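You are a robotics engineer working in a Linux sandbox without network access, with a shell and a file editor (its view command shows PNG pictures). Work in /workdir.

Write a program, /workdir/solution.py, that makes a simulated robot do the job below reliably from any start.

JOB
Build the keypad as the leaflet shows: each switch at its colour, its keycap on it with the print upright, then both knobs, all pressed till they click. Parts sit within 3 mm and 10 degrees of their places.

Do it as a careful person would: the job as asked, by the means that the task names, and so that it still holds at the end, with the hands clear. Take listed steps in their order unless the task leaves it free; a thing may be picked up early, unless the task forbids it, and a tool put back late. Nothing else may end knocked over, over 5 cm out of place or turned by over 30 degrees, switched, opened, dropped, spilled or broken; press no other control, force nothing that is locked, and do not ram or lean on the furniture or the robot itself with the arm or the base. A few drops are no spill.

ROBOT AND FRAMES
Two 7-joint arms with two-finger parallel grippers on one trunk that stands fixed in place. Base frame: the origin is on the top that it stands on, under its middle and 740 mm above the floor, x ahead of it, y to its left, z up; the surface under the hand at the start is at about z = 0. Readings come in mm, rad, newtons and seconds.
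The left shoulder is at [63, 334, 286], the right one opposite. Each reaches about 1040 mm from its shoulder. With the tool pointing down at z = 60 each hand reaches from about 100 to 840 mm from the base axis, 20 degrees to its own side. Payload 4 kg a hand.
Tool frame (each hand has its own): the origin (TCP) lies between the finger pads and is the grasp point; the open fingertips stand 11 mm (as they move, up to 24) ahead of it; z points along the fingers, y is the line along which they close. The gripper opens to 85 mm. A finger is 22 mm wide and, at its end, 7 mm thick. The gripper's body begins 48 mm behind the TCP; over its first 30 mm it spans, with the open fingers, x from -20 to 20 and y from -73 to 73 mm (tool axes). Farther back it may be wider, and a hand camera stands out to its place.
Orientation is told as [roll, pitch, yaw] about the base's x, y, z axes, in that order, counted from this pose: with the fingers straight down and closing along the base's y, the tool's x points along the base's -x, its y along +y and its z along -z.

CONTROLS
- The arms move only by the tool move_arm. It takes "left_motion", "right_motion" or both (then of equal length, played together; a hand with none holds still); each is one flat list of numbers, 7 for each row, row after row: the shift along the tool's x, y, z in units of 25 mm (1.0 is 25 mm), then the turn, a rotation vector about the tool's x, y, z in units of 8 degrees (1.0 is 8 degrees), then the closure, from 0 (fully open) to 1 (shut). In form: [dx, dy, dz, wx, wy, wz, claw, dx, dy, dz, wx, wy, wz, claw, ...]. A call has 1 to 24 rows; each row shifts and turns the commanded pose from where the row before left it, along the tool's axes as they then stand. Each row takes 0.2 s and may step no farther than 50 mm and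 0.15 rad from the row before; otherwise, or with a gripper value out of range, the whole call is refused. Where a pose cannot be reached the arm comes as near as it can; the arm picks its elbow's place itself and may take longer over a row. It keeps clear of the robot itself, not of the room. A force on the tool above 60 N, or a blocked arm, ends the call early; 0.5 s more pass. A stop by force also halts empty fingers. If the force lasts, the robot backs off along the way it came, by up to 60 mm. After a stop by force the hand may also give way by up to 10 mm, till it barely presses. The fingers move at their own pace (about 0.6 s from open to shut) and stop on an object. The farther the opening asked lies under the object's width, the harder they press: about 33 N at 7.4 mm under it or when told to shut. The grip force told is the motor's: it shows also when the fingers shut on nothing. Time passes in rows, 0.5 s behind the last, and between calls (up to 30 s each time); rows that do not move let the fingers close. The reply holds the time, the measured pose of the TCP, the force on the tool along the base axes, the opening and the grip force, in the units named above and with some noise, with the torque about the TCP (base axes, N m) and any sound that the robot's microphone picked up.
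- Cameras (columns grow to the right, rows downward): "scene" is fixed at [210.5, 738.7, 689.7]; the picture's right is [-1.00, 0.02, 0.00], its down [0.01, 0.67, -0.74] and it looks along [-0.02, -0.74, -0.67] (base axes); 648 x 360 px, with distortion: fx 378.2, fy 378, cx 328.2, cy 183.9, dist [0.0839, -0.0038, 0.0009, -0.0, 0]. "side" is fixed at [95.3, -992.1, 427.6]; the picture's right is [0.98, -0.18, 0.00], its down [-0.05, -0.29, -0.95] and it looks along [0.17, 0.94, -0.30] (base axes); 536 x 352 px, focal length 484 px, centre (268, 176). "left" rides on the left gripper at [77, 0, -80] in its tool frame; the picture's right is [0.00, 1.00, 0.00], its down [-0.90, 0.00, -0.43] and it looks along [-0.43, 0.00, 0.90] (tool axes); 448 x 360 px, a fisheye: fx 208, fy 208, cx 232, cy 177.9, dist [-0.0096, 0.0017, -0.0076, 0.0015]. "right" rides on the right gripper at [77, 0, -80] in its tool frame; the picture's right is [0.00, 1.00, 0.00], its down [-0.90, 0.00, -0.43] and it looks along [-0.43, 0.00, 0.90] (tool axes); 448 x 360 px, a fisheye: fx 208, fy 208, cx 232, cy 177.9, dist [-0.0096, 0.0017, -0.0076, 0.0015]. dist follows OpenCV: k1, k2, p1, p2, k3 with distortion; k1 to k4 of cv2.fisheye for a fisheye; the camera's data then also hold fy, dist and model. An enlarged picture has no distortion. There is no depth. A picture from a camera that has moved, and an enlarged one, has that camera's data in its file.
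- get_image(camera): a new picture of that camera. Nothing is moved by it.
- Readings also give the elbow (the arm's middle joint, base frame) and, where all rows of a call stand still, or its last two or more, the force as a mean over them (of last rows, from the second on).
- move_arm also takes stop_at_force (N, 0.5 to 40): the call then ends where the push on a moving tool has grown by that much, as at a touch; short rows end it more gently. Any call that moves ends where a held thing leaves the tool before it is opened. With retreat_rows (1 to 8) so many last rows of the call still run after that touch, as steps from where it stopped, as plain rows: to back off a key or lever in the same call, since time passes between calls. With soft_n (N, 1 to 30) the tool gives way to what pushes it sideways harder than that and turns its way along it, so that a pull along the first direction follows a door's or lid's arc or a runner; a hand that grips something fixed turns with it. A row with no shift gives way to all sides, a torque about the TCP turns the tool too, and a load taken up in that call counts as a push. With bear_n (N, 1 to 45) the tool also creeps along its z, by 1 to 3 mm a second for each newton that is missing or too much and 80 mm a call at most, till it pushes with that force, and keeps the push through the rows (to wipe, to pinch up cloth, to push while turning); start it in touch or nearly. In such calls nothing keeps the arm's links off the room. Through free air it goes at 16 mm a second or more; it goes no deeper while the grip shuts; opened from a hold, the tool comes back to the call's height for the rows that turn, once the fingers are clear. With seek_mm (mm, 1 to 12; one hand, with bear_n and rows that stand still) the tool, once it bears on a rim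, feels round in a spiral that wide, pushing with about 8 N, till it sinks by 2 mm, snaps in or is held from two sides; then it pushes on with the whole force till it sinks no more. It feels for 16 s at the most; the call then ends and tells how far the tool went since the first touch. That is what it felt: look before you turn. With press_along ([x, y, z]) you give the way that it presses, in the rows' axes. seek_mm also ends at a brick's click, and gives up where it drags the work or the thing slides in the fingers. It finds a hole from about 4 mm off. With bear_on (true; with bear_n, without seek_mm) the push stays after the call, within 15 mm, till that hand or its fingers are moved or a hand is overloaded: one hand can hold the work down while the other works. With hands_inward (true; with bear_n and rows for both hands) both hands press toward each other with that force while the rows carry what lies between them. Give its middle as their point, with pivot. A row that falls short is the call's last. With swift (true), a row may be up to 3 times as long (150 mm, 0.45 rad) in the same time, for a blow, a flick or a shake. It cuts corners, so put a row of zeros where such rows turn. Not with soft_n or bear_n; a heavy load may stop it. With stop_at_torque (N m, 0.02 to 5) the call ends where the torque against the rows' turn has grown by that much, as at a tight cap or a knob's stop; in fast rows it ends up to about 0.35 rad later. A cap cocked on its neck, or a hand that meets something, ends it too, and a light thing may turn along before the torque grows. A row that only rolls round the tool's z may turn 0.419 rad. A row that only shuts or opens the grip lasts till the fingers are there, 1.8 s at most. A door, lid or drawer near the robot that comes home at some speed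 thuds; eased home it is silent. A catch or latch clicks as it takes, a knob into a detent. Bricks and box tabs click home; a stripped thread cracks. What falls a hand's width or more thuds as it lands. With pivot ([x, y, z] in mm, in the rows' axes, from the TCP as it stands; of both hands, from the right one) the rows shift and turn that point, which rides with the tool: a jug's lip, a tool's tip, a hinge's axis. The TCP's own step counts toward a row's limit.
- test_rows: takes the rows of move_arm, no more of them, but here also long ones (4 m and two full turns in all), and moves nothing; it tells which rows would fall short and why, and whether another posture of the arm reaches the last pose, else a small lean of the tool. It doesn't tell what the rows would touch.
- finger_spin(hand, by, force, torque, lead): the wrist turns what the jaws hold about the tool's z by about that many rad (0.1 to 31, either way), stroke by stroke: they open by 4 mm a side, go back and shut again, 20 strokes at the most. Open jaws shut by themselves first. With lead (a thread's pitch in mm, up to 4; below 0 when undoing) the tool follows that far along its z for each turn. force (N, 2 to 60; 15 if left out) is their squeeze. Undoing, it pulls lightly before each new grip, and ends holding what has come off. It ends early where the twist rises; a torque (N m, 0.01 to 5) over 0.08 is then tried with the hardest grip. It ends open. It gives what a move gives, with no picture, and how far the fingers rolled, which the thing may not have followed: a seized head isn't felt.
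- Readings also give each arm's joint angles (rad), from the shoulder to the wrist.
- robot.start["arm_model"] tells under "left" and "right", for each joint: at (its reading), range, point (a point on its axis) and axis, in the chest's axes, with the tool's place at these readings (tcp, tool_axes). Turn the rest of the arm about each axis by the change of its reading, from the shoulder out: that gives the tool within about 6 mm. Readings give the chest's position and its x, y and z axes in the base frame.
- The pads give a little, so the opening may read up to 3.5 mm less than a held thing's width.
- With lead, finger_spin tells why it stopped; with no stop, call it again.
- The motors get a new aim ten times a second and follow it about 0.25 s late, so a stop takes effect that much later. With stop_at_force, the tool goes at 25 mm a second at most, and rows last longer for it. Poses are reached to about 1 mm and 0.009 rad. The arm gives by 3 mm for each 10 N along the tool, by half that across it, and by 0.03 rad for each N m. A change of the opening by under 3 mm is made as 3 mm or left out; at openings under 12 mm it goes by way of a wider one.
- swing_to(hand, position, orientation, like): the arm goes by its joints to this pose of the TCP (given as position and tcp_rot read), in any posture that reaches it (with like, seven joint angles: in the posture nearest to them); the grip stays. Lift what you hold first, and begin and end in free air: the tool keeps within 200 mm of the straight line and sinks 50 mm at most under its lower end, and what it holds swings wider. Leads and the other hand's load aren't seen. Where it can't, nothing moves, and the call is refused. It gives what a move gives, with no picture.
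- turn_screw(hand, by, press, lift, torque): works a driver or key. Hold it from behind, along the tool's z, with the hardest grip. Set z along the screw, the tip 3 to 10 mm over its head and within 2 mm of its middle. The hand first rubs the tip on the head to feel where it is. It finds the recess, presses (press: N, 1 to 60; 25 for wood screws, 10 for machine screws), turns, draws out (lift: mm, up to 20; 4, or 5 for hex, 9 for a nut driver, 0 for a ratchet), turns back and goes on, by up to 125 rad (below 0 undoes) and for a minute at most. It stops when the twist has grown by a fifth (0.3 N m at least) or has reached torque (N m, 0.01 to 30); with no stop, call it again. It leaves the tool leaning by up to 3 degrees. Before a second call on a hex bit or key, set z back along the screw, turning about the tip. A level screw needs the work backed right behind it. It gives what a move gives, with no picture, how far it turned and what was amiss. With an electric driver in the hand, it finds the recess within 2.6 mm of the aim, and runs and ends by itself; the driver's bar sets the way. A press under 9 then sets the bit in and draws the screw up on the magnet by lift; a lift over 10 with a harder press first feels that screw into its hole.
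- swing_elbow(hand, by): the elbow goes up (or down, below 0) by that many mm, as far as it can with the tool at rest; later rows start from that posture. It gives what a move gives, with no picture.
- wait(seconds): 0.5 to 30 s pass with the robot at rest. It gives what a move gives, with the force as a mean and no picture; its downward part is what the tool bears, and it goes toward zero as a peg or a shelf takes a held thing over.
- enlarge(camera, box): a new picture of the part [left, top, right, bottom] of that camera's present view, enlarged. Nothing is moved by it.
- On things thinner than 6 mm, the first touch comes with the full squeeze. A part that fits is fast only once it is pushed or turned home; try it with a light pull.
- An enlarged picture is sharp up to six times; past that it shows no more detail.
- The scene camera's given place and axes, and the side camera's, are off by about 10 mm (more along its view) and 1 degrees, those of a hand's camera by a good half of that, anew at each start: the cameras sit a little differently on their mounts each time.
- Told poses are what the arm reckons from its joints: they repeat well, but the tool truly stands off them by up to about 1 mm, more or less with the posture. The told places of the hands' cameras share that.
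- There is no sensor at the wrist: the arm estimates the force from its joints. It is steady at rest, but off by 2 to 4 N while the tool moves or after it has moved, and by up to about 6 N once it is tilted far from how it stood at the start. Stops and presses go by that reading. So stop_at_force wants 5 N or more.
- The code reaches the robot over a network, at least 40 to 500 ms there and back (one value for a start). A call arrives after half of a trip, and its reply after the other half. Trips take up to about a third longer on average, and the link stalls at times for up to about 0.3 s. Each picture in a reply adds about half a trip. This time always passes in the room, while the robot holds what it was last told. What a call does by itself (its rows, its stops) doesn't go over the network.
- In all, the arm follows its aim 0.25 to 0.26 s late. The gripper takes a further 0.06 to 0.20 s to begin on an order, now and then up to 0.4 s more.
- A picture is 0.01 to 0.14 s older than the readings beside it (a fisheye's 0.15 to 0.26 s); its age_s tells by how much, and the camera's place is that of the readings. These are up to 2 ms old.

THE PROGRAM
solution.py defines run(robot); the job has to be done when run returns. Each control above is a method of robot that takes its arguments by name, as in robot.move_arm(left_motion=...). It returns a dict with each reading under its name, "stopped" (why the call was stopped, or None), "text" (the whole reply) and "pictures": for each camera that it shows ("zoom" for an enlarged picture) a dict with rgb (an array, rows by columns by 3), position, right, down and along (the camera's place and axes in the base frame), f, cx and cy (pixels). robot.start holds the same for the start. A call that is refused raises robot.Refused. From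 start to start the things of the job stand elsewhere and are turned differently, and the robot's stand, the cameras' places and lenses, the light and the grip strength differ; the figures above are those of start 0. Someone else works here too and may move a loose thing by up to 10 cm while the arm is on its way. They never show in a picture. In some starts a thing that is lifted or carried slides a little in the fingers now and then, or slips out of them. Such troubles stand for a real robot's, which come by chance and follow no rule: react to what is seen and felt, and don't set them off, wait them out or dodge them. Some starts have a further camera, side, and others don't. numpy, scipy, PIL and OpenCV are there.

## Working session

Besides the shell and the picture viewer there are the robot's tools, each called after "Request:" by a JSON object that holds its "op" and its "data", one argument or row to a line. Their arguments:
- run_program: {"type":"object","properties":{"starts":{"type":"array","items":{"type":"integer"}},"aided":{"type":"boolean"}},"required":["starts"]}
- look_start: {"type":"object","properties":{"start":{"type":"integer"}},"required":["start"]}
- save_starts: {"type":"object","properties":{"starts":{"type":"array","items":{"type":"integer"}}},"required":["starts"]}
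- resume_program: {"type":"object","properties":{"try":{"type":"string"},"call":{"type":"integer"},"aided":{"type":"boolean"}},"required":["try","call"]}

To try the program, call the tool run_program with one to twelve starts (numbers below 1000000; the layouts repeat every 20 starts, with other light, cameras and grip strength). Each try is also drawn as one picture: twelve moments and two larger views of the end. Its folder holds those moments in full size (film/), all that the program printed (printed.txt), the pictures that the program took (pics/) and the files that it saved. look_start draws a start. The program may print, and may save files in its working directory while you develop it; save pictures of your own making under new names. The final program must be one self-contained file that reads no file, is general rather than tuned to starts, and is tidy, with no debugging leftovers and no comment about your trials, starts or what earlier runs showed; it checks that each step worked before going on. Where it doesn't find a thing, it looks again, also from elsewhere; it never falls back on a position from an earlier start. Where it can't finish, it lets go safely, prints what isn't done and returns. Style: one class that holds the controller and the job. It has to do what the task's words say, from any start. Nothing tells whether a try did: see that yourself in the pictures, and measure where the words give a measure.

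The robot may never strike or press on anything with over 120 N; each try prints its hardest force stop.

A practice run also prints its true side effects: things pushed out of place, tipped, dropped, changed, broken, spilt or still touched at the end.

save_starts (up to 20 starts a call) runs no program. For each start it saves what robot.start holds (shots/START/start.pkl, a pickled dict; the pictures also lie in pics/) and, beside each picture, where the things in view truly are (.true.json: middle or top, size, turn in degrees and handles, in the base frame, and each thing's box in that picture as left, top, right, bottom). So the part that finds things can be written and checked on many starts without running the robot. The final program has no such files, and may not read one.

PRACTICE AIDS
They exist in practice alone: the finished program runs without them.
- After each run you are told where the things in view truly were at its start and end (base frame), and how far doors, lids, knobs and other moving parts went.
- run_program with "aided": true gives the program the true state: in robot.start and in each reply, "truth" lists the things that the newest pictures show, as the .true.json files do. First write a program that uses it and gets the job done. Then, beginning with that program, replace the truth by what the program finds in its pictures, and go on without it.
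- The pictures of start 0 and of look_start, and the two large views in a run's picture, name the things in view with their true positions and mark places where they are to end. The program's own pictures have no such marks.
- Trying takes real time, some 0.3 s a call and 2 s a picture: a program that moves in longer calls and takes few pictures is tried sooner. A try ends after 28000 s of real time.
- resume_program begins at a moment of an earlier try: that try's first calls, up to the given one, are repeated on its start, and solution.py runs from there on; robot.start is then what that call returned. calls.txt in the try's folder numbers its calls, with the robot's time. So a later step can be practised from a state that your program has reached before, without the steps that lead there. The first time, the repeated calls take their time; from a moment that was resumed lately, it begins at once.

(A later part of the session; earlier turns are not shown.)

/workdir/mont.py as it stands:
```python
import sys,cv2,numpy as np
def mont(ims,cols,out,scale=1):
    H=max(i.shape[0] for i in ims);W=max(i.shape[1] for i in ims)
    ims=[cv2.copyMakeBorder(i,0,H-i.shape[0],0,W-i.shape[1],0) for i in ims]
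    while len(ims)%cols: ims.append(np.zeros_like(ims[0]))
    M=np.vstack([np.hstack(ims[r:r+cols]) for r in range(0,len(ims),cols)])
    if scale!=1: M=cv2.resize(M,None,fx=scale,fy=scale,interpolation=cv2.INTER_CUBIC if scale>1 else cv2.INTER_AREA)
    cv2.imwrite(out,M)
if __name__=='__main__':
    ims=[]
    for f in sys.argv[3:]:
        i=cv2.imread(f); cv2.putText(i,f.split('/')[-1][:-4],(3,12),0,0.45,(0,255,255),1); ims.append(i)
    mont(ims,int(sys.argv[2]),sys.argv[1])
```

View /workdir/v/m.png

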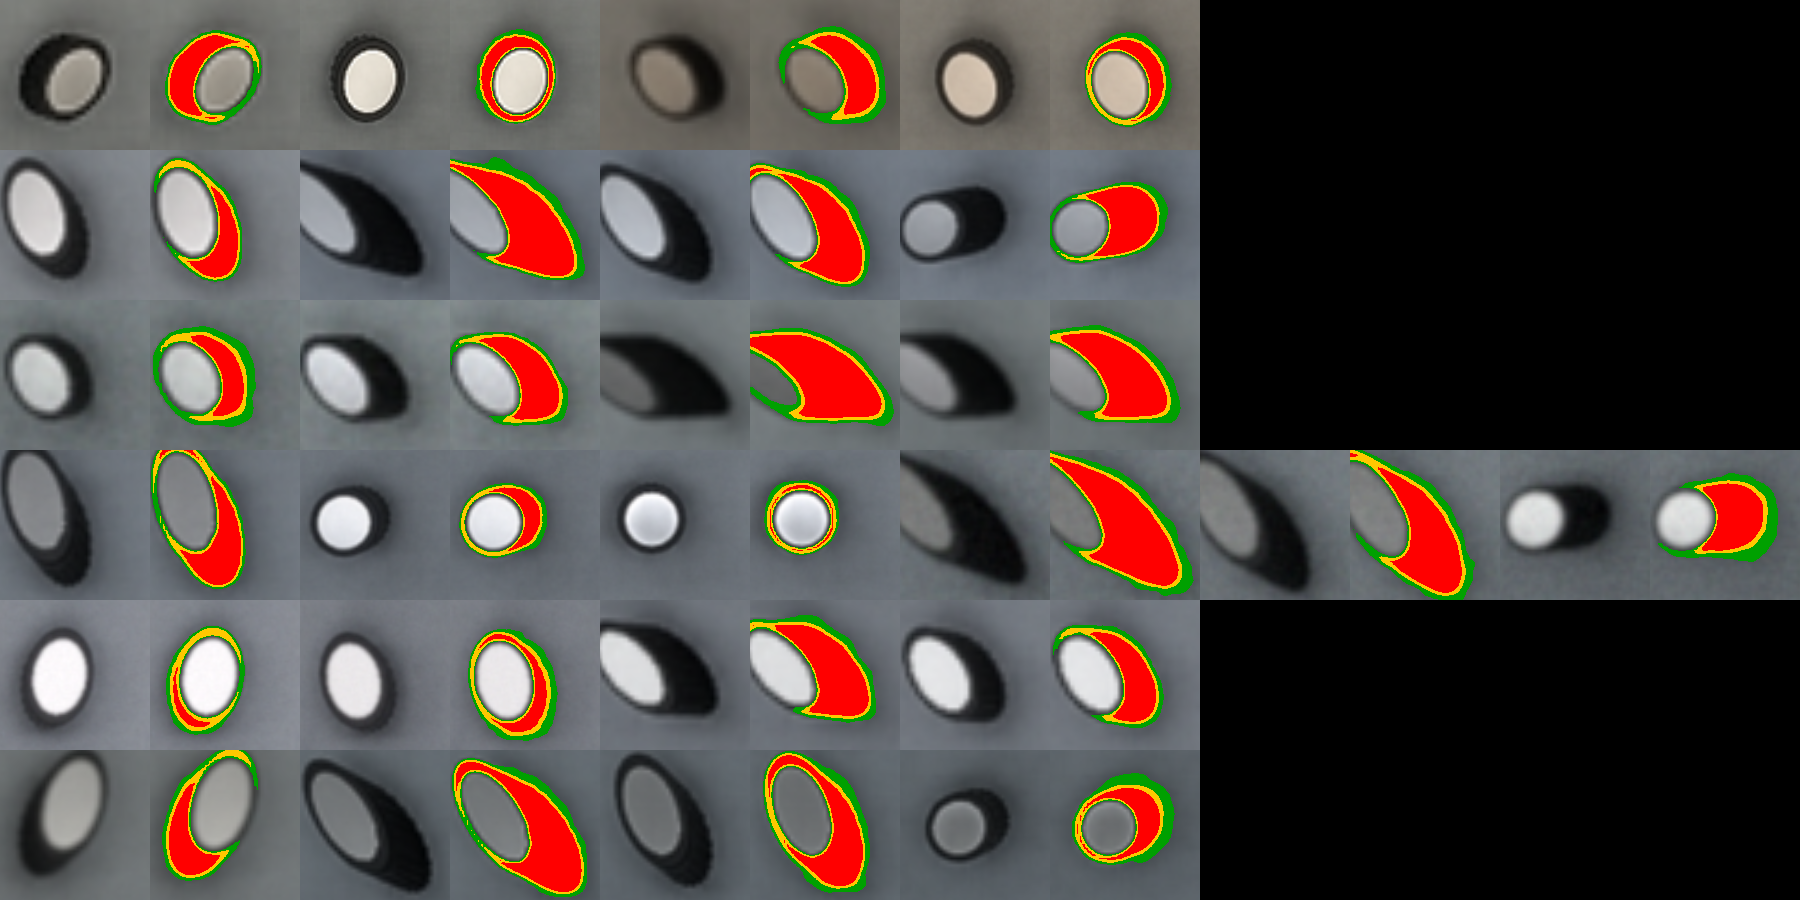

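```bash
cd /workdir && ls -la . src && cat mk.sh && cat src/head.py src/a_geom.py src/b_model.py
```

```text
.:
total 132
drwxr-xr-x  8 agent agent  4096 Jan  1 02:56 .
drwxr-xr-x 22 root  root   4096 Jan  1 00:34 ..
-rw-r--r--  1 agent agent  3389 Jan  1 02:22 base.py
-rw-r--r--  1 agent agent  1433 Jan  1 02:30 dv.py
-rw-r--r--  1 agent agent  3546 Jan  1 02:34 exp1.py
-rw-r--r--  1 agent agent  3487 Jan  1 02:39 exp2.py
-rw-r--r--  1 agent agent  1059 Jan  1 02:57 exp3.py
-rw-r--r--  1 agent agent  3400 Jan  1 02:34 exp_common.py
-rw-r--r--  1 agent agent   636 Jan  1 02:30 g3.py
-rw-r--r--  1 agent agent  3331 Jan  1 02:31 g4.py
-rw-r--r--  1 agent agent  3273 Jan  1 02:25 g_.py
-rw-r--r--  1 agent agent  3277 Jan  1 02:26 geo1.py
-rw-r--r--  1 agent agent  2291 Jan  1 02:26 geo2.py
-rwxr-xr-x  1 agent agent   360 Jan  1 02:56 mk.sh
-rw-r--r--  1 agent agent   688 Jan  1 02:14 mont.py
-rw-r--r--  1 agent agent  1530 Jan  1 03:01 off.py
drwxr-xr-x  2 agent agent  4096 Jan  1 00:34 pics
drwxr-xr-x 21 agent agent  4096 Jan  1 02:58 runs
drwxr-xr-x 22 agent agent  4096 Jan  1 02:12 shots
-rw-r--r--  1 agent agent 24855 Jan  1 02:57 solution.py
drwxr-xr-x  2 agent agent  4096 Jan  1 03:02 src
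drwxr-xr-x  3 agent agent  4096 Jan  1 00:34 start0
-rw-r--r--  1 agent agent   662 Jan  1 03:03 t1.py
-rw-r--r--  1 agent agent   716 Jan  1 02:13 truth.py
drwxr-xr-x  2 agent agent  4096 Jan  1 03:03 v
-rw-r--r--  1 agent agent  4051 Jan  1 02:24 vis.py

src:
total 52
drwxr-xr-x 2 agent agent 4096 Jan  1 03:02 .
drwxr-xr-x 8 agent agent 4096 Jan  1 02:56 ..
-rw-r--r-- 1 agent agent 3573 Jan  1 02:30 a_geom.py
-rw-r--r-- 1 agent agent 2849 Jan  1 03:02 b_model.py
-rw-r--r-- 1 agent agent 7018 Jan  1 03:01 c_fit.py
-rw-r--r-- 1 agent agent 6797 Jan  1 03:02 d_see.py
-rw-r--r-- 1 agent agent 5343 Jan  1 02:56 e_plan.py
-rw-r--r-- 1 agent agent 5402 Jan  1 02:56 g_arm.py
-rw-r--r-- 1 agent agent  317 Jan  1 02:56 head.py
#!/bin/bash
cd /workdir; for f in src/*.py "$@"; do :; done
python - "$@" <<'P'
import sys,glob
fs=['src/head.py']+sorted(f for f in glob.glob('src/*.py') if 'head' not in f)+sys.argv[1:]
out=''
for f in fs:
    t=open(f).read().strip('\n')
    out+=('' if not out else '\n\n' if t.startswith('    ') else '\n\n\n')+t
open('solution.py','w').write(out+'\n')
P
from functools import lru_cache
from itertools import combinations, islice, product
from types import SimpleNamespace as Record

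import cv2
import numpy as np
from numpy.linalg import inv, norm
from scipy.spatial import ConvexHull, cKDTree
from scipy.spatial.transform import Rotation

UP = np.array([0.0, 0.0, 1.0])
def turn(vector):
    return Rotation.from_rotvec(vector).as_matrix()


def about(axis, degrees):
    return turn(np.eye(3)["xyz".index(axis)] * np.radians(degrees))


def pose(rotation=np.eye(3), position=(0, 0, 0)):
    frame = np.eye(4)
    frame[:3, :3], frame[:3, 3] = rotation, position
    return frame


def shift(x=0.0, y=0.0, z=0.0):
    return pose(position=(x, y, z))


def apply(frame, points):
    return np.asarray(points, float) @ frame[:3, :3].T + frame[:3, 3]


def unit(vectors):
    vectors = np.asarray(vectors, float)
    return vectors / (norm(vectors, axis=-1, keepdims=True) + 1e-12)


def angle(a, b):
    """Degrees between two directions."""
    return np.degrees(np.arccos(np.clip((unit(a) * unit(b)).sum(-1), -1, 1)))


def twist(a, b):
    """Degrees between the orientations of two frames."""
    return np.degrees(np.arccos(np.clip((np.trace(a[:3, :3].T @ b[:3, :3]) - 1) / 2, -1, 1)))


def gap(a, b):
    return norm(a[:3, 3] - b[:3, 3])


def square(half_x, half_y, z, at=(0, 0)):
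    return [(at[0] + sx * half_x, at[1] + sy * half_y, z) for sx, sy in ((1, 1), (-1, 1), (-1, -1), (1, -1))]


def circle(radius, z, at=(0, 0), sides=32):
    angles = np.arange(sides) * 2 * np.pi / sides
    return [(at[0] + radius * np.cos(a), at[1] + radius * np.sin(a), z) for a in angles]


def rounded(half_x, half_y, radius, z, steps=4):
    corners = []
    for quarter, (x, y, _) in enumerate(square(half_x - radius, half_y - radius, z)):
        for a in (quarter + np.linspace(0, 1, steps)) * np.pi / 2:
            corners.append((x + radius * np.cos(a), y + radius * np.sin(a), z))
    return corners


def solid(*rings):
    """The convex body round some points: its corners, face planes and edges."""
    points = np.vstack(rings).astype(float)
    hull = ConvexHull(points)
    edges = []
    for i, (face, neighbours) in enumerate(zip(hull.simplices, hull.neighbors)):
        for k, j in enumerate(neighbours):
            first, second = hull.equations[i, :3], hull.equations[j, :3]
            if j > i and first @ second < 0.9999:
                edges.append((*points[np.delete(face, k)], first, second))
    return Record(corners=points[hull.vertices], planes=np.unique(hull.equations.round(6), axis=0), edges=edges)


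def shape(solids, outlines=(), spacing=1.0):
    """A model to fit: points along its edges, each with its direction and the normals on either side."""
    edges = [edge for body in solids for edge in body.edges]
    for outline in outlines:
        outline = np.array(outline, float)
        edges += [(a, b, UP, UP) for a, b in zip(outline, np.roll(outline, -1, 0))]
    marks = []
    for a, b, first, second in edges:
        count = max(1, round(norm(b - a) / spacing))
        marks += [(a + (b - a) * (k + 0.5) / count, unit(b - a), first, second) for k in range(count)]
    corners = np.vstack([body.corners for body in solids]) if solids else np.zeros((0, 3))
    return Record(solids=solids, marks=np.array(marks), corners=corners)


def planes_at(frame, solids):
    return [body.planes @ inv(frame) for body in solids]


def hidden(points, eye, planes, slack=0.12):
    """Which sight lines from the eye to the points pass through a convex body."""
    start = points @ planes[:, :3].T + planes[:, 3] + slack
    rate = planes[:, :3] @ eye + planes[:, 3] + slack - start
    crossing = -start / np.where(abs(rate) < 1e-9, 1e-9, rate)
    enter = np.where(rate <= -1e-9, crossing, 0).max(-1)
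    leave = np.where(rate > -1e-9, crossing, 1).min(-1)
    return np.maximum(enter, 0) < np.minimum(leave, 1)
def tip_reach(opening):
    """How far the fingertips stand ahead of the TCP."""
    return np.interp(opening, [16, 28, 40, 60, 85], [24.3, 23.7, 22.5, 19.0, 10.9])


def pad_solids(opening):
    tip = tip_reach(opening)
    profile = [(x, tip - 11 + y) for x, y, _ in rounded(11, 11, 4.7, 0, 5)[:10]] + [(-11, tip - 37.5), (11, tip - 37.5)]
    return [solid([(x, side * (opening / 2 + y), z) for x, z in profile for y in layer])
            for side in (-1, 1) for layer in ((0, 1.4), (1.4, 6.6))]


def link_solids(opening):
    """The links behind the pads."""
    half, tip = opening / 2, tip_reach(opening)
    profile = [(11, half + 6.6, tip - 13), (11, half + 15, tip - 20), (13.5, half + 30, tip - 45),
               (19.5, half + 1, tip - 39), (19.5, half + 13, tip - 39), (20, 5, -62), (14, 60 + half * 0.3, -62)]
    return [solid([(front * x, side * y, z) for x, y, z in profile for front in (-1, 1)]) for side in (-1, 1)]


def frustum(*levels):
    return solid(*[square(half, half, z) for half, z in levels])


def barrel(*levels, at=(0, 0)):
    return solid(*[circle(radius, z, at) for radius, z in levels])


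MOUNT = pose(about("y", -25.5) @ about("z", 90), (77, 0, -80.3))
DOWN = np.diag([-1.0, 1.0, -1.0])
WIDE = 85.0
WRIST, UPPER_ARM, FOREARM = 309.0, 421.0, 314.0
SHOULDERS = {"left": np.array([60.0, 330.0, 286.0]), "right": np.array([60.0, -330.0, 286.0])}
HAND_BODY = [solid(square(20, 73, -52), square(20, 73, -100)),
             solid(circle(40, -80, sides=8), circle(50, -160, sides=8), circle(60, -WRIST - 40, sides=8)),
             solid(square(45, 28, -68, (65, 0)), square(45, 28, -200, (65, 0)))]

# For each colour: its hue, how far the hue may stray, and the least saturation.
HUES = {"red": (2, 10, 0.36), "orange": (23, 11, 0.48), "yellow": (48, 13, 0.48), "green": (130, 24, 0.28),
        "teal": (179, 20, 0.3), "blue": (223, 20, 0.34), "purple": (270, 24, 0.28), "pink": (-23, 14, 0.24)}
COLOURS = tuple(HUES)
PLATE = 22.0
HOLES = dict(zip(COLOURS, [(x, y) for y in (25, -23) for x in (-54, -32, -10, 12)]))
BARS = {colour: (x, y - 13.75) for colour, (x, y) in HOLES.items()}
SHAFTS = ((50, 24), (50, -24))

SWITCH = shape([frustum((7.8, 8.3), (7.8, 9.35)),
                frustum((7.45, 8.8), (6.48, 14.0), (6.15, 14.5), (5.6, 14.72)),
                solid(square(2, 0.55, 14), square(2, 0.55, 18.45)),
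                solid(square(0.55, 2, 14), square(0.55, 2, 18.45)),
                frustum((5.9, 3.35), (6.93, 4.9), (6.93, 8.8)),
                barrel((1.95, 0), (1.95, 4))], spacing=0.8)
CAP = shape([frustum((9, 0), (7.4, 9.3))], spacing=0.8)
KNOB = shape([barrel((9.8, 0), (9.8, 15.8), (9.1, 16.5))], [circle(7.5, 16.51)], spacing=0.8)
FACE = shape([], [square(7.05, 7.05, PLATE, at) for at in HOLES.values()]
             + [square(7, 2.25, PLATE, at) for at in BARS.values()], spacing=2.5)
```

```bash
cd /workdir && cat src/c_fit.py src/d_see.py
```

```text
def project(view, points):
    """Pixels and depths of base-frame points."""
    local = apply(inv(view.camera), points)
    depth = np.maximum(local[..., 2], 1e-3)
    return local[..., :2] / depth[..., None] * view.f + view.centre, depth


def sight(view, pixels):
    pixels = (np.asarray(pixels, float) - view.centre) / view.f
    return unit(np.concatenate([pixels, np.ones_like(pixels[..., :1])], -1) @ view.camera[:3, :3].T)


def at_height(eye, rays, z):
    return eye + rays * (z - eye[2]) / rays[..., 2:]


def sample(image, pixels):
    pixels = np.asarray(pixels, np.float32)
    return cv2.remap(image, pixels[..., 0], pixels[..., 1], cv2.INTER_LINEAR, borderMode=cv2.BORDER_REPLICATE)


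def visible_marks(view, model, frame, screens=()):
    """The model's edge points that show in a view, with their pixels and the directions across their edges."""
    marks = model.marks
    eye = apply(inv(frame), view.camera[:3, 3])
    towards = unit(eye - marks[:, 0])
    first, second = (towards * marks[:, 2]).sum(1), (towards * marks[:, 3]).sum(1)
    bend = (marks[:, 2] * marks[:, 3]).sum(1)
    marks = marks[(np.maximum(first, second) > 0.03) & ((first * second < 0) | (bend < 0.6) | (bend > 0.9999))]
    for body in model.solids:
        marks = marks[~hidden(marks[:, 0], eye, body.planes)]
    for planes in [*view.screens, *screens]:
        marks = marks[~hidden(marks[:, 0], eye, planes @ frame, slack=-0.5)]
    pixels, depth = project(view, apply(frame, marks[:, 0]))
    along = unit(project(view, apply(frame, marks[:, 0] + 0.1 * marks[:, 1]))[0] - pixels)
    inside = (depth > 20) & (pixels > 4).all(1) & (pixels < np.array(view.light.shape[1::-1]) - 5).all(1)
    return marks[inside, 0], pixels[inside], along[inside, ::-1] * [1, -1], depth[inside]


def find_edges(view, pixels, across, reach):
    """How far across each point the picture's edge lies (pixels), and how strong it is."""
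    steps = np.arange(-np.ceil(reach) - 1.25, np.ceil(reach) + 1.3, 0.5)
    line = pixels[:, None] + steps[:, None] * across[:, None]
    along = across[:, None, ::-1] * [1.5, -1.5]
    profile = sum(sample(view.light, line + k * along) for k in (-1, 0, 1)) / 3
    slope = norm(profile[:, 3:] - profile[:, :-3], axis=2)
    steps = (steps[3:] + steps[:-3]) / 2
    peaks = (slope[:, 1:-1] >= slope[:, 2:]) & (slope[:, 1:-1] >= slope[:, :-2])
    best = (np.sqrt(slope[:, 1:-1]) * peaks * np.exp(-0.5 * (steps[1:-1] / reach) ** 2)).argmax(1) + 1
    rows = np.arange(len(pixels))
    before, peak, after = (slope[rows, best + k] for k in (-1, 0, 1))
    fraction = np.clip(0.5 * (before - after) / np.minimum(before - 2 * peak + after, -1e-6), -1, 1)
    strength = peak * peaks[rows, best - 1] / (profile.mean((1, 2)) + 0.08)
    return steps[best] + 0.5 * fraction, strength


def fit_pose(views, model, frame, reaches, spread=(3, 3, 3, 15, 15, 15), screens=()):
    """Moves a model till its edges lie on the pictures' edges.

    reaches are the search widths in mm, round by round; spread is the doubt about the first guess in mm and
    degrees along the model's axes. Returns the pose and the share of the model's edges that were found.
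    """
    guess, share = frame, 0.0
    doubt = np.r_[spread[:3], np.radians(spread[3:])]
    for reach in reaches:
        found = []
        for view in views:
            points, pixels, across, depth = visible_marks(view, model, frame, screens)
            if len(points) > 5:
                grain = np.median(depth) / view.f
                offset, strength = find_edges(view, pixels, across, max(reach / grain, 1.5))
                weight = np.clip(strength / 0.15, 0, 1) ** 2
                found.append((view, points, across, (pixels * across).sum(1) + offset, weight, grain))
        if not found:
            return frame, 0.0
        for _ in range(3):
            change = inv(guess) @ frame
            normal = np.diag(doubt ** -2)
            pull = -np.r_[change[:3, 3], Rotation.from_matrix(change[:3, :3]).as_rotvec()] / doubt ** 2
            agree = []
            for view, points, across, line, weight, grain in found:
                relative = inv(view.camera) @ frame
                local = apply(relative, points)
                flat = local[:, :2] / local[:, 2:]
                miss = (((flat * view.f + view.centre) * across).sum(1) - line) * grain
                rate = np.c_[across, -(across * flat).sum(1)] * (view.f * grain / local[:, 2:]) @ relative[:3, :3]
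                rate = np.c_[rate, np.cross(points, rate)]
                noise = 0.08 + 0.4 * grain
                trust = weight / (1 + (miss / max(noise, reach / 4)) ** 2) / (2 * noise) ** 2
                normal += rate.T @ (rate * trust[:, None])
                pull -= rate.T @ (trust * miss)
                agree.append(np.sqrt(weight) * np.exp(-0.5 * (miss / (1.5 * noise)) ** 2))
            step = np.linalg.solve(normal, pull)
            frame = frame @ pose(turn(step[3:]), step[:3])
        share = float(np.concatenate(agree).mean())
    return frame, share


def grid(*axes):
    return np.stack(np.meshgrid(*axes, indexing="ij"), -1).reshape(-1, len(axes)).astype(float)


def span(reach, step):
    return np.arange(-reach, reach + step / 2, step)


def best_shifts(views, model, frame, shifts, blur, count=1, screens=()):
    """The shifts of a model that lay most of its edges on the pictures' edges, well apart and best first."""
    score = np.zeros(len(shifts))
    for view in views:
        points, _, across, depth = visible_marks(view, model, frame, screens)
        if len(points) > 5:
            some = slice(None, None, 1 + len(points) // 120)
            width = max(blur * view.f / np.median(depth), 0.8)
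            soft = cv2.GaussianBlur(view.light, (0, 0), width)
            pixels = project(view, apply(frame, points[some]) + shifts[:, None])[0]
            ahead, behind = (sample(soft, pixels + way * width * across[some]) for way in (1, -1))
            score += np.minimum(norm(ahead - behind, axis=2) / (ahead + behind + 0.1).mean(2), 0.25).sum(1)
    found = []
    for _ in range(count):
        found.append(shift(*shifts[score.argmax()]) @ frame)
        score[norm(shifts - shifts[score.argmax()], axis=1) < 4 * blur] = -1
    return found


def best_fit(fits):
    return max(fits, key=lambda fit: fit[1])


def find_mount(views):
    """The true place of a hand camera on its tool, from pictures of the open finger pads."""
    views = [Record(**{**vars(view), "camera": MOUNT, "screens": ()}) for view in views]
    pads = shape(pad_solids(WIDE + 0.1))
    shifts = grid(span(18, 1.5), span(18, 1.5), span(33, 1.5)) @ MOUNT[:3, :3].T

    def fit(guess):
        return fit_pose(views, pads, guess, (1.5, 1, 0.7, 0.5, 0.4, 0.3), (5, 5, 5, 0.8, 0.8, 0.8))

    frame, _ = best_fit(map(fit, best_shifts(views, pads, np.eye(4), shifts, 0.7, 6)))
    frame, share = best_fit(fit(shift(*(frame[:3, 3] + step))) for step in np.vstack([np.eye(3), -np.eye(3), UP * 0]))
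    return inv(frame) @ MOUNT, share
def new_view(picture, tool, opening, arm):
    """A picture with its camera's place and with what of the hand stands in its way."""
    light = cv2.GaussianBlur((picture["rgb"].astype(np.float32) / 255) ** 1.6, (0, 0), 0.7)
    fingers = pad_solids(opening) + link_solids(opening) + HAND_BODY[:1]
    view = Record(rgb=picture["rgb"], light=light, f=picture["f"], centre=np.array([picture["cx"], picture["cy"]]),
                  camera=tool @ arm.mount, screens=planes_at(tool, fingers), arm=arm, tones=None)
    view.eye = view.camera[:3, 3]
    view.open = cv2.erode(1 - paint(view, tool, fingers), np.ones((5, 5), np.uint8), borderValue=0)
    return view


def fill(mask, pixels, value=1):
    corners = np.clip(pixels * 16, -2e5, 2e5).round().astype(np.int32)
    return cv2.fillConvexPoly(mask, cv2.convexHull(corners), value, shift=4)


def paint(view, frame, solids):
    """The mask of the pixels that some solids cover."""
    mask = np.zeros(view.rgb.shape[:2], np.uint8)
    for body in solids:
        pixels, depth = project(view, apply(frame, body.corners))
        if (depth > 5).any():
            fill(mask, pixels)
    return mask


def shows(view, points):
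    """Which points lie in the picture and not behind the hand."""
    pixels, depth = project(view, points)
    return (depth > 20) & (sample(view.open, pixels.reshape(-1, 1, 2)).reshape(depth.shape) > 0)


def table_colour(views):
    """The colour in which one camera sees the bare table in front of the robot."""
    points = grid(np.arange(120, 400, 7), span(200, 7), [0])
    return np.median(np.vstack([sample(view.rgb, project(view, points)[0][:, None])[shows(view, points), 0]
                                for view in views]), axis=0)


def balanced(view):
    return cv2.GaussianBlur(view.rgb.astype(np.float32), (0, 0), 0.8) / np.float32(view.arm.white)


def tones(view):
    """For each of the parts' colours, the mask of its pixels."""
    if view.tones is None:
        hue, saturation, value = cv2.split(cv2.cvtColor(balanced(view), cv2.COLOR_RGB2HSV))
        view.tones = {colour: (abs(wrap(hue - middle)) < width) & (saturation > least) & (value > 0.2)
                      for colour, (middle, width, least) in HUES.items()}
        view.tones["black"] = (value < 0.45) & ~np.any(list(view.tones.values()), axis=0)
        view.tones = {colour: mask.astype(np.uint8) & view.open for colour, mask in view.tones.items()}
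    return view.tones


def blobs(view, colour, least, known=None):
    """The patches of a colour that could be a part on the table, and of at least so many square mm."""
    mask = tones(view)[colour] if known is None else tones(view)[colour] & (1 - known)
    mask = cv2.medianBlur(mask, 3)
    middle = at_height(view.eye, sight(view, [224, 224]), 10)
    bridge = 2 * int(np.clip(1.2 * view.f / norm(middle - view.eye), 1, 12)) + 1
    mask = cv2.morphologyEx(mask, cv2.MORPH_CLOSE, cv2.getStructuringElement(cv2.MORPH_ELLIPSE, (bridge, bridge)))
    border = 1 - cv2.erode(view.open, np.ones((5, 5), np.uint8), borderValue=0)
    found = []
    for outline in cv2.findContours(mask, cv2.RETR_EXTERNAL, cv2.CHAIN_APPROX_NONE)[0]:
        hull = cv2.convexHull(outline)[:, 0].astype(float)
        moments = cv2.moments(np.float32(hull))
        if moments["m00"] < 6:
            continue
        ray = sight(view, [moments["m10"] / moments["m00"], moments["m01"] / moments["m00"]])
        if ray[2] > -0.3:
            continue
        place = at_height(view.eye, ray, 12)
        rays = sight(view, hull)
        rim = view.eye + rays * (norm(place - view.eye) / (rays @ ray))[:, None]
        area = norm(np.cross(rim - place, np.roll(rim, 1, 0) - place).sum(0)) / 2
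        if least < area < 750 and norm(rim - place, axis=1).max() < 22:
            found.append(Record(view=view, colour=colour, hull=hull, ray=ray, place=place, area=area,
                                whole=not border[outline[:, 0, 1], outline[:, 0, 0]].any()))
    return found


def meet(eyes, rays):
    """The point nearest to some sight lines, and how far the worst of them misses it."""
    across = np.eye(3) - rays[..., :, None] * rays[..., None, :]
    point = np.linalg.solve(across.sum(-3) + 1e-9 * np.eye(3), (across @ eyes[..., None]).sum(-3))[..., 0]
    return point, norm(np.cross(point[..., None, :] - eyes, rays), axis=-1).max(-1)


def find_spots(views, obstacles):
    """Where the views agree on a small thing of a part's colour on the table, the surest first."""
    spots = []
    for colour in [*COLOURS, "black"]:
        seen = [blob for view in views for blob in blobs(view, colour, 200 if colour == "black" else 60) if blob.whole
                and not any(hidden(blob.place[None], view.eye, body.planes)[0] for body in obstacles)]
        while seen:
            places = np.array([blob.place for blob in seen])
            close = norm(places[:, None] - places, axis=2) < 12
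            members = close[close.sum(1).argmax()]
            place = places[members].mean(0)
            watchers = sum(shows(view, place + grid([-12, 12], [-12, 12], [0])).all() for view in views)
            spots.append(Record(colour=colour, place=place, votes=members.sum(), share=members.sum() / max(watchers, 1),
                                area=np.median([blob.area for blob, member in zip(seen, members) if member])))
            seen = [blob for blob, member in zip(seen, members) if not member]
    return sorted(spots, key=lambda spot: -spot.share)


def stereo_points(views):
    """Points of textured things that two views from different places agree on."""
    finder, matcher = cv2.SIFT_create(400, contrastThreshold=0.03), cv2.BFMatcher()
    features = []
    for view in views:
        keys, codes = finder.detectAndCompute(cv2.cvtColor(view.rgb, cv2.COLOR_RGB2GRAY),
                                              cv2.erode(view.open, np.ones((15, 15), np.uint8)))
        if len(keys) > 3:
            features.append((view.eye, sight(view, [key.pt for key in keys]), codes))
    points = [np.zeros((0, 3))]
    for (eye, rays, codes), (other_eye, other_rays, other_codes) in combinations(features, 2):
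        pairs = 60 < norm(eye - other_eye) < 330 and [
            (best.queryIdx, best.trainIdx) for best, second in matcher.knnMatch(codes, other_codes, 2)
            if best.distance < 0.75 * second.distance]
        if pairs:
            first, second = np.array(pairs).T
            point, miss = meet(np.array([eye, other_eye]), np.stack([rays[first], other_rays[second]], 1))
            ahead = ((point - eye) * rays[first]).sum(1) > 60
            points.append(point[(miss < 1.2) & ahead & (angle(rays[first], other_rays[second]) > 7)])
    points = np.vstack(points)
    return points[np.unique((points / 3).round(), axis=0, return_index=True)[1]]
```

```bash
cd /workdir && cat src/e_plan.py src/g_arm.py exp3.py off.py truth.py
```

```text
def obstacle(body, frame=np.eye(4), margin=0.0):
    corners = apply(frame, body.corners)
    planes = body.planes @ inv(frame) - [0, 0, 0, margin]
    return Record(planes=planes, low=corners.min(0) - margin, high=corners.max(0) + margin)


@lru_cache(maxsize=None)
def hand_points(opening, closed):
    """Points all over a hand whose pads move between two openings, with the room that each of them needs."""
    groups = [(pad_solids(width), 2.5, 0.7) for width in {opening, (opening + closed) / 2, closed}]
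    groups += [(link_solids(opening), 6, 2.5), (HAND_BODY, 20, 6)]
    points = [shape(solids, spacing=spacing).marks[:, 0] for solids, spacing, _ in groups]
    room = np.concatenate([np.full(len(some), group[2]) for some, group in zip(points, groups)])
    points = np.vstack(points)
    keep = np.unique((points / 1.5).round(), axis=0, return_index=True)[1]
    return points[keep], room[keep]


def clearance(points, room, obstacles, enough=10.0):
    """The least spare room between some points and the table or any obstacle."""
    least = min(enough, (points[:, 2] - room).min())
    reach = enough + room.max()
    low, high = points.min(0) - reach, points.max(0) + reach
    for body in obstacles:
        if least >= 0 and (body.low < high).all() and (body.high > low).all():
            near = ((points > body.low - reach) & (points < body.high + reach)).all(1)
            if near.any():
                distance = (points[near] @ body.planes[:, :3].T + body.planes[:, 3]).max(1)
                least = min(least, (distance - room[near]).min())
    return least


def wrap(degrees):
    return (degrees + 180) % 360 - 180


def heading(vector):
    return np.degrees(np.arctan2(vector[1], vector[0]))


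def swing(a, b):
    """The shortest turn from one direction to another, as a rotation vector."""
    return unit(np.cross(a, b)) * np.radians(angle(a, b))


def tool_at(position, yaw, lean=(0, 0, 0)):
    """A tool pose whose camera stands toward the yaw, leaning by a rotation vector."""
    return pose(turn(lean) @ about("z", yaw + 180) @ DOWN, position)


def posture(shoulder, tool):
    """A tool pose as the arm sees it: wrist place, lean, bearing from the shoulder, and roll from that bearing."""
    wrist = apply(tool, (0, 0, -WRIST))
    lean = swing(-UP, tool[:3, 2])
    bearing = heading(wrist - shoulder)
    return Record(wrist=wrist, lean=lean, bearing=bearing, roll=wrap(heading(turn(-lean) @ tool[:3, 0]) - bearing))


def strain(shoulder, tool):
    """How awkward a pose is for an arm; infinite out of its reach."""
    held = posture(shoulder, tool)
    span = held.wrist - shoulder
    stretch, way = norm(span), unit(span)
    if not 248 < stretch < 728 or norm(span[:2]) < 100:
        return np.inf
    along = (UPPER_ARM ** 2 - FOREARM ** 2 + stretch ** 2) / (2 * stretch)
    elbow = way * along + unit(UP - way * way[2]) * np.sqrt(max(UPPER_ARM ** 2 - along ** 2, 0))
    bend = angle(span - elbow, tool[:3, 2])
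    if bend > 114:
        return np.inf
    excess = np.array([(abs(held.roll) - 110) / 35, (310 - stretch) / 40, (stretch - 620) / 70, (bend - 90) / 20])
    return (np.maximum(excess, 0) ** 2).sum() + (norm(held.lean) / 0.6) ** 2


def between(a, b, step, degrees):
    """Poses along the straight way from one pose to another, that one included."""
    count = max(1, int(np.ceil(max(gap(a, b) / step, twist(a, b) / degrees))))
    spin = Rotation.from_matrix(a[:3, :3].T @ b[:3, :3]).as_rotvec()
    return [pose(a[:3, :3] @ turn(spin * t), a[:3, 3] * (1 - t) + b[:3, 3] * t)
            for t in np.arange(1, count + 1) / count]


def subdivide(start, path, step=42, degrees=8):
    return [frame for a, b in zip([start, *path], path) for frame in between(a, b, step, degrees)]


def transit(shoulder, start, goal, rolls, height, bow):
    """A way up to a height, across and down, that rolls the wrist as given and keeps it off the shoulder."""
    first, last = posture(shoulder, start), posture(shoulder, goal)
    heights = max(start[2, 3], height), max(goal[2, 3], height)
    count = int(np.clip(np.ceil(max(abs(rolls[1] - rolls[0]) / 45, gap(start, goal) / 130)), 2, 7))
    path = []
    for t in np.linspace(0, 1, count + 1):
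        def blend(a, b):
            return a * (1 - t) + b * t
        span = (blend(first.wrist, last.wrist) - shoulder + bow * min(1, 3 * t, 3 - 3 * t))[:2]
        least = min(275, blend(*(norm((end.wrist - shoulder)[:2]) for end in (first, last))))
        span = unit(span) * max(norm(span), least)
        frame = tool_at((0, 0, blend(*heights)), heading(span) + blend(*rolls), blend(first.lean, last.lean))
        frame[:2, 3] = shoulder[:2] + span + frame[:2, 2] * WRIST
        path.append(frame)
    return [frame for frame, end in zip(path, [start, *[None] * (count - 1), goal])
            if end is None or gap(frame, end) > 2] + [goal]


def motion_rows(start, frames, opening):
    rows = []
    for a, b in zip([start, *frames], frames):
        step = inv(a) @ b
        rows += [*step[:3, 3] / 25, *Rotation.from_matrix(step[:3, :3]).as_rotvec(degrees=True) / 8, 1 - opening / WIDE]
    return [float(value) for value in rows]


ROBOT_BODY = [obstacle(solid(circle(42, 0, sides=12), circle(42, 75, sides=12)))] + [
    obstacle(solid(circle(48, 0, at, 12), circle(48, 330, at, 12))) for at in SHOULDERS.values()]
class KeypadBuilder:
    """Drives the two arms and builds the keypad with them."""

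    def __init__(self, robot):
        self.robot = robot
        self.state = robot.start
        self.arms = [self.new_arm(side) for side in SHOULDERS]
        self.fixtures = list(ROBOT_BODY)
        self.wall = None

    def new_arm(self, side):
        model = self.robot.start["arm_model"][side]
        arm = Record(side=side, shoulder=SHOULDERS[side], mount=MOUNT, white=np.ones(3), opening=WIDE, load=None,
                     roll_sign=np.sign(model["axis"][6][2] * -model["tool_axes"][2][2]), readings=3, parked=False)
        arm.aim = self.tool(arm)
        return arm

    # Moving

    def tool(self, arm):
        rotation = Rotation.from_euler("xyz", self.state[arm.side + "_tcp_rot"]).as_matrix()
        return pose(rotation @ DOWN, self.state[arm.side + "_position"])

    def width(self, arm):
        return self.state[arm.side + "_grip_width"]

    def roll(self, arm):
        """The wrist's roll as posture() counts it, on the side of its end stop that the joint is on."""
        joint = arm.roll_sign * np.degrees(self.state[arm.side + "_joint angles"][6])
        return joint + wrap(posture(arm.shoulder, arm.aim).roll - joint)

    def play(self, arm, frames, **options):
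        """Runs the tool through closely spaced poses. Tells whether it came to the last one."""
        arm.parked = False
        for first in range(0, len(frames), 24):
            batch = frames[first:first + 24]
            rows = motion_rows(arm.aim, batch, arm.opening)
            self.state = self.robot.move_arm(**{arm.side + "_motion": rows}, **options)
            arm.aim, reached = batch[-1], self.tool(arm)
            if self.state["stopped"] or gap(arm.aim, reached) > 3 or twist(arm.aim, reached) > 2:
                arm.aim, arm.readings = reached, 1
                return False
        arm.readings += 1
        error = inv(arm.aim) @ reached
        gain = max(1 / arm.readings, 0.25)
        arm.aim = arm.aim @ pose(turn(gain * Rotation.from_matrix(error[:3, :3]).as_rotvec()), gain * error[:3, 3])
        return True

    def follow(self, arm, path, **options):
        return self.play(arm, subdivide(arm.aim, path) + path[-1:], **options)

    def set_grip(self, arm, opening):
        if opening != arm.opening:
            arm.opening = opening
            self.play(arm, [arm.aim])

    def in_reach(self, arm, path):
        try:
            reply = self.robot.test_rows(**{arm.side + "_motion": motion_rows(arm.aim, path, arm.opening)})
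        except self.robot.Refused:
            return False
        self.last_test = reply["text"]
        return "fall short" not in reply["text"]

    def obstacles(self, but=None):
        return self.fixtures

    def routes(self, arm, start, roll, goal, load=None):
        """Ways between two poses that touch nothing, the lowest first; one for each way round the wrist's stop."""
        points, room = hand_points(28, 28) if load or arm.opening < 40 else hand_points(WIDE, WIDE)
        if load:
            cargo = apply(load.held, load.part.kind.model.corners)
            points, room = np.vstack([points, cargo]), np.r_[room, np.zeros(len(cargo))]
        obstacles = self.obstacles(but=load and load.part)
        needed = min(8, *(clearance(apply(end, points), room, obstacles) - 1 for end in (start, goal)))
        final = posture(arm.shoulder, goal).roll
        inward = unit([280, 0, 0] - (start[:3, 3] + goal[:3, 3]) / 2 * [1, 1, 0])
        for final in [final] + [final - np.copysign(360, final)] * int(abs(final) > 120):
            for height, bow in product((90, 150, 240, 350), (0, 90)):
                path = transit(arm.shoulder, start, goal, (roll, final), height, inward * bow)
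                if all(strain(arm.shoulder, frame) < np.inf for frame in path[:-1]) and all(
                        clearance(apply(frame, points), room, obstacles) >= needed
                        for frame in subdivide(start, path, 25, 15)):
                    yield path, final
                    if height > 90 or bow:
                        break

    def travel(self, arm, goal):
        """Brings the tool to a pose through free air."""
        for path, _ in self.routes(arm, arm.aim, self.roll(arm), goal, arm.load):
            if self.in_reach(arm, path):
                return self.follow(arm, path, **({} if arm.load else {}))
        return False

    # Looking

    def picture(self, arm, centre, half):
        """An enlarged picture round a pixel of a hand's camera."""
        lens = self.robot.start["pictures"][arm.side]
        size = np.array(lens["rgb"].shape[1::-1])
        half = int(np.clip(half, 37, size.min() // 2))
        centre = np.clip(np.round(centre), half, size - half).astype(int)
        zoom = self.robot.enlarge(camera=arm.side, box=[*(centre - half).tolist(), *(centre + half).tolist()])
        return new_view(zoom["pictures"]["zoom"], self.tool(arm), self.width(arm), arm)

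    def look(self, arm, point, size):
        """An enlarged picture of so many mm round a point."""
        lens = self.robot.start["pictures"][arm.side]
        local = apply(inv(self.tool(arm) @ arm.mount), point)
        centre = (lens["cx"], lens["cy"]) + unit(local[:2]) * lens["f"] * np.radians(angle(local, UP))
        return self.picture(arm, centre, lens["f"] * np.arctan(size / 2 / norm(local)))
import pickle
def run(robot):
    k=KeypadBuilder(robot); n=0; L,R=k.arms; out=[]
    def keep(v,tag): out.append(dict(tag=tag,rgb=v.rgb,f=v.f,cx=v.centre[0],cy=v.centre[1],tool=v.tool,opening=v.opening,side=v.arm.side))
    def st(arm,y,tilt):
        F=tool_at((0,0,0),0,(0,-np.radians(tilt),0)); F[:3,3]=np.array([330,y,680])+F[:3,2]*WRIST; return F
    order=sorted(k.arms,key=lambda a:-abs(a.aim[1,3]))
    for a in order:
        k.follow(a,[shift(z=370-a.aim[2,3])@a.aim])
        s=np.sign(a.shoulder[1]); print(a.side,k.roll(a),k.travel(a,st(a,s*210,-15)),k.last_test[:100])
    for a in k.arms:
        s=np.sign(a.shoulder[1])
        for y,tilt in ((210,-15),(80,-15),(80,30),(210,30)):
            ok=k.travel(a,st(a,s*y,tilt)); print(a.side,y,tilt,ok,k.last_test[:100],k.state[a.side+'_elbow'],k.roll(a))
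            for u in product((122,232,342),(62,165)): keep(k.picture(a,u,60),'tile')
            if y==80:
                for sg in(-1,1): keep(k.look(a,apply(k.tool(a),[0,sg*45,-8]),65),'cal')
    pickle.dump(out,open('survey.pkl','wb'))
# offline helpers on top of the real code
import pickle,glob,sys,os,time
for _f in ['/workdir/src/head.py']+sorted(f for f in glob.glob('/workdir/src/[a-f]_*.py')): exec(compile(open(_f).read(),_f,'exec'))
from mont import mont
from truth import truth
np.set_printoptions(suppress=True,linewidth=200,precision=2)
def p6(T): return np.r_[T[:3,3],np.degrees(Rotation.from_matrix(T[:3,:3]).as_rotvec())].round(2)
def draw(v,model,T,im=None,col=(0,255,0),screens=(),r=10):
    im=v.rgb[:,:,::-1].copy() if im is None else im
    for u in visible_marks(v,model,T,screens)[1]: cv2.circle(im,tuple((u*16).astype(int)),r,col,-1,cv2.LINE_AA,4)
    return im
def survey(s,verbose=False):
    d=pickle.load(open(f'/workdir/runs/009_start{s}/survey.pkl','rb')); arms={h:Record(side=h,mount=MOUNT,white=np.ones(3)) for h in SHOULDERS}
    for h,a in arms.items():
        c=f'/workdir/v/mount{s}{h}.npy'
        if os.path.exists(c) and not verbose: a.mount=np.load(c); continue
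        vs=[new_view(p,p['tool'],p['opening'],a) for p in d if p['tag']=='cal' and p['side']==h]
        t=time.time(); a.mount,sh=find_mount(vs); np.save(c,a.mount)
        if verbose: print(s,h,p6(inv(MOUNT)@a.mount),round(sh,2),[p6(inv(a.mount)@find_mount(vs[i:i+2])[0]) for i in (0,2)],round(time.time()-t,1))
    V=[new_view(p,p['tool'],p['opening'],arms[p['side']]) for p in d if p['tag']=='tile']
    if 'table_colour' in globals():
        for a in arms.values(): a.white=table_colour([v for v in V if v.arm is a])
    return V
SS=(0,1,2,3,5,6,9,12,13,17)
import json,glob
def truth(s):
    T={}
    for f in glob.glob(f'shots/{s}/pics/*.true.json'):
        for t in json.load(open(f))['things']:
            T[t['name']]=t
    return T
if __name__=='__main__':
    import pickle
    for s in range(20):
        T=truth(s)
        d=pickle.load(open(f'shots/{s}/start.pkl','rb'))
        print('==',s,d['left_position'],d['left_tcp_rot'],d['right_position'],d['right_tcp_rot'], d['chest position'], d['chest axes'][0],list(d['pictures']))
        print('; '.join(f"{n.replace(' key switch','S').replace(' keycap','C')} {[int(x) for x in t['centre']]} y{int(t['yaw'])}"+(f" T{t['tilt']}" if t['tilt'] else '') for n,t in sorted(T.items(), key=lambda a:a[0].split()[1:])))
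```

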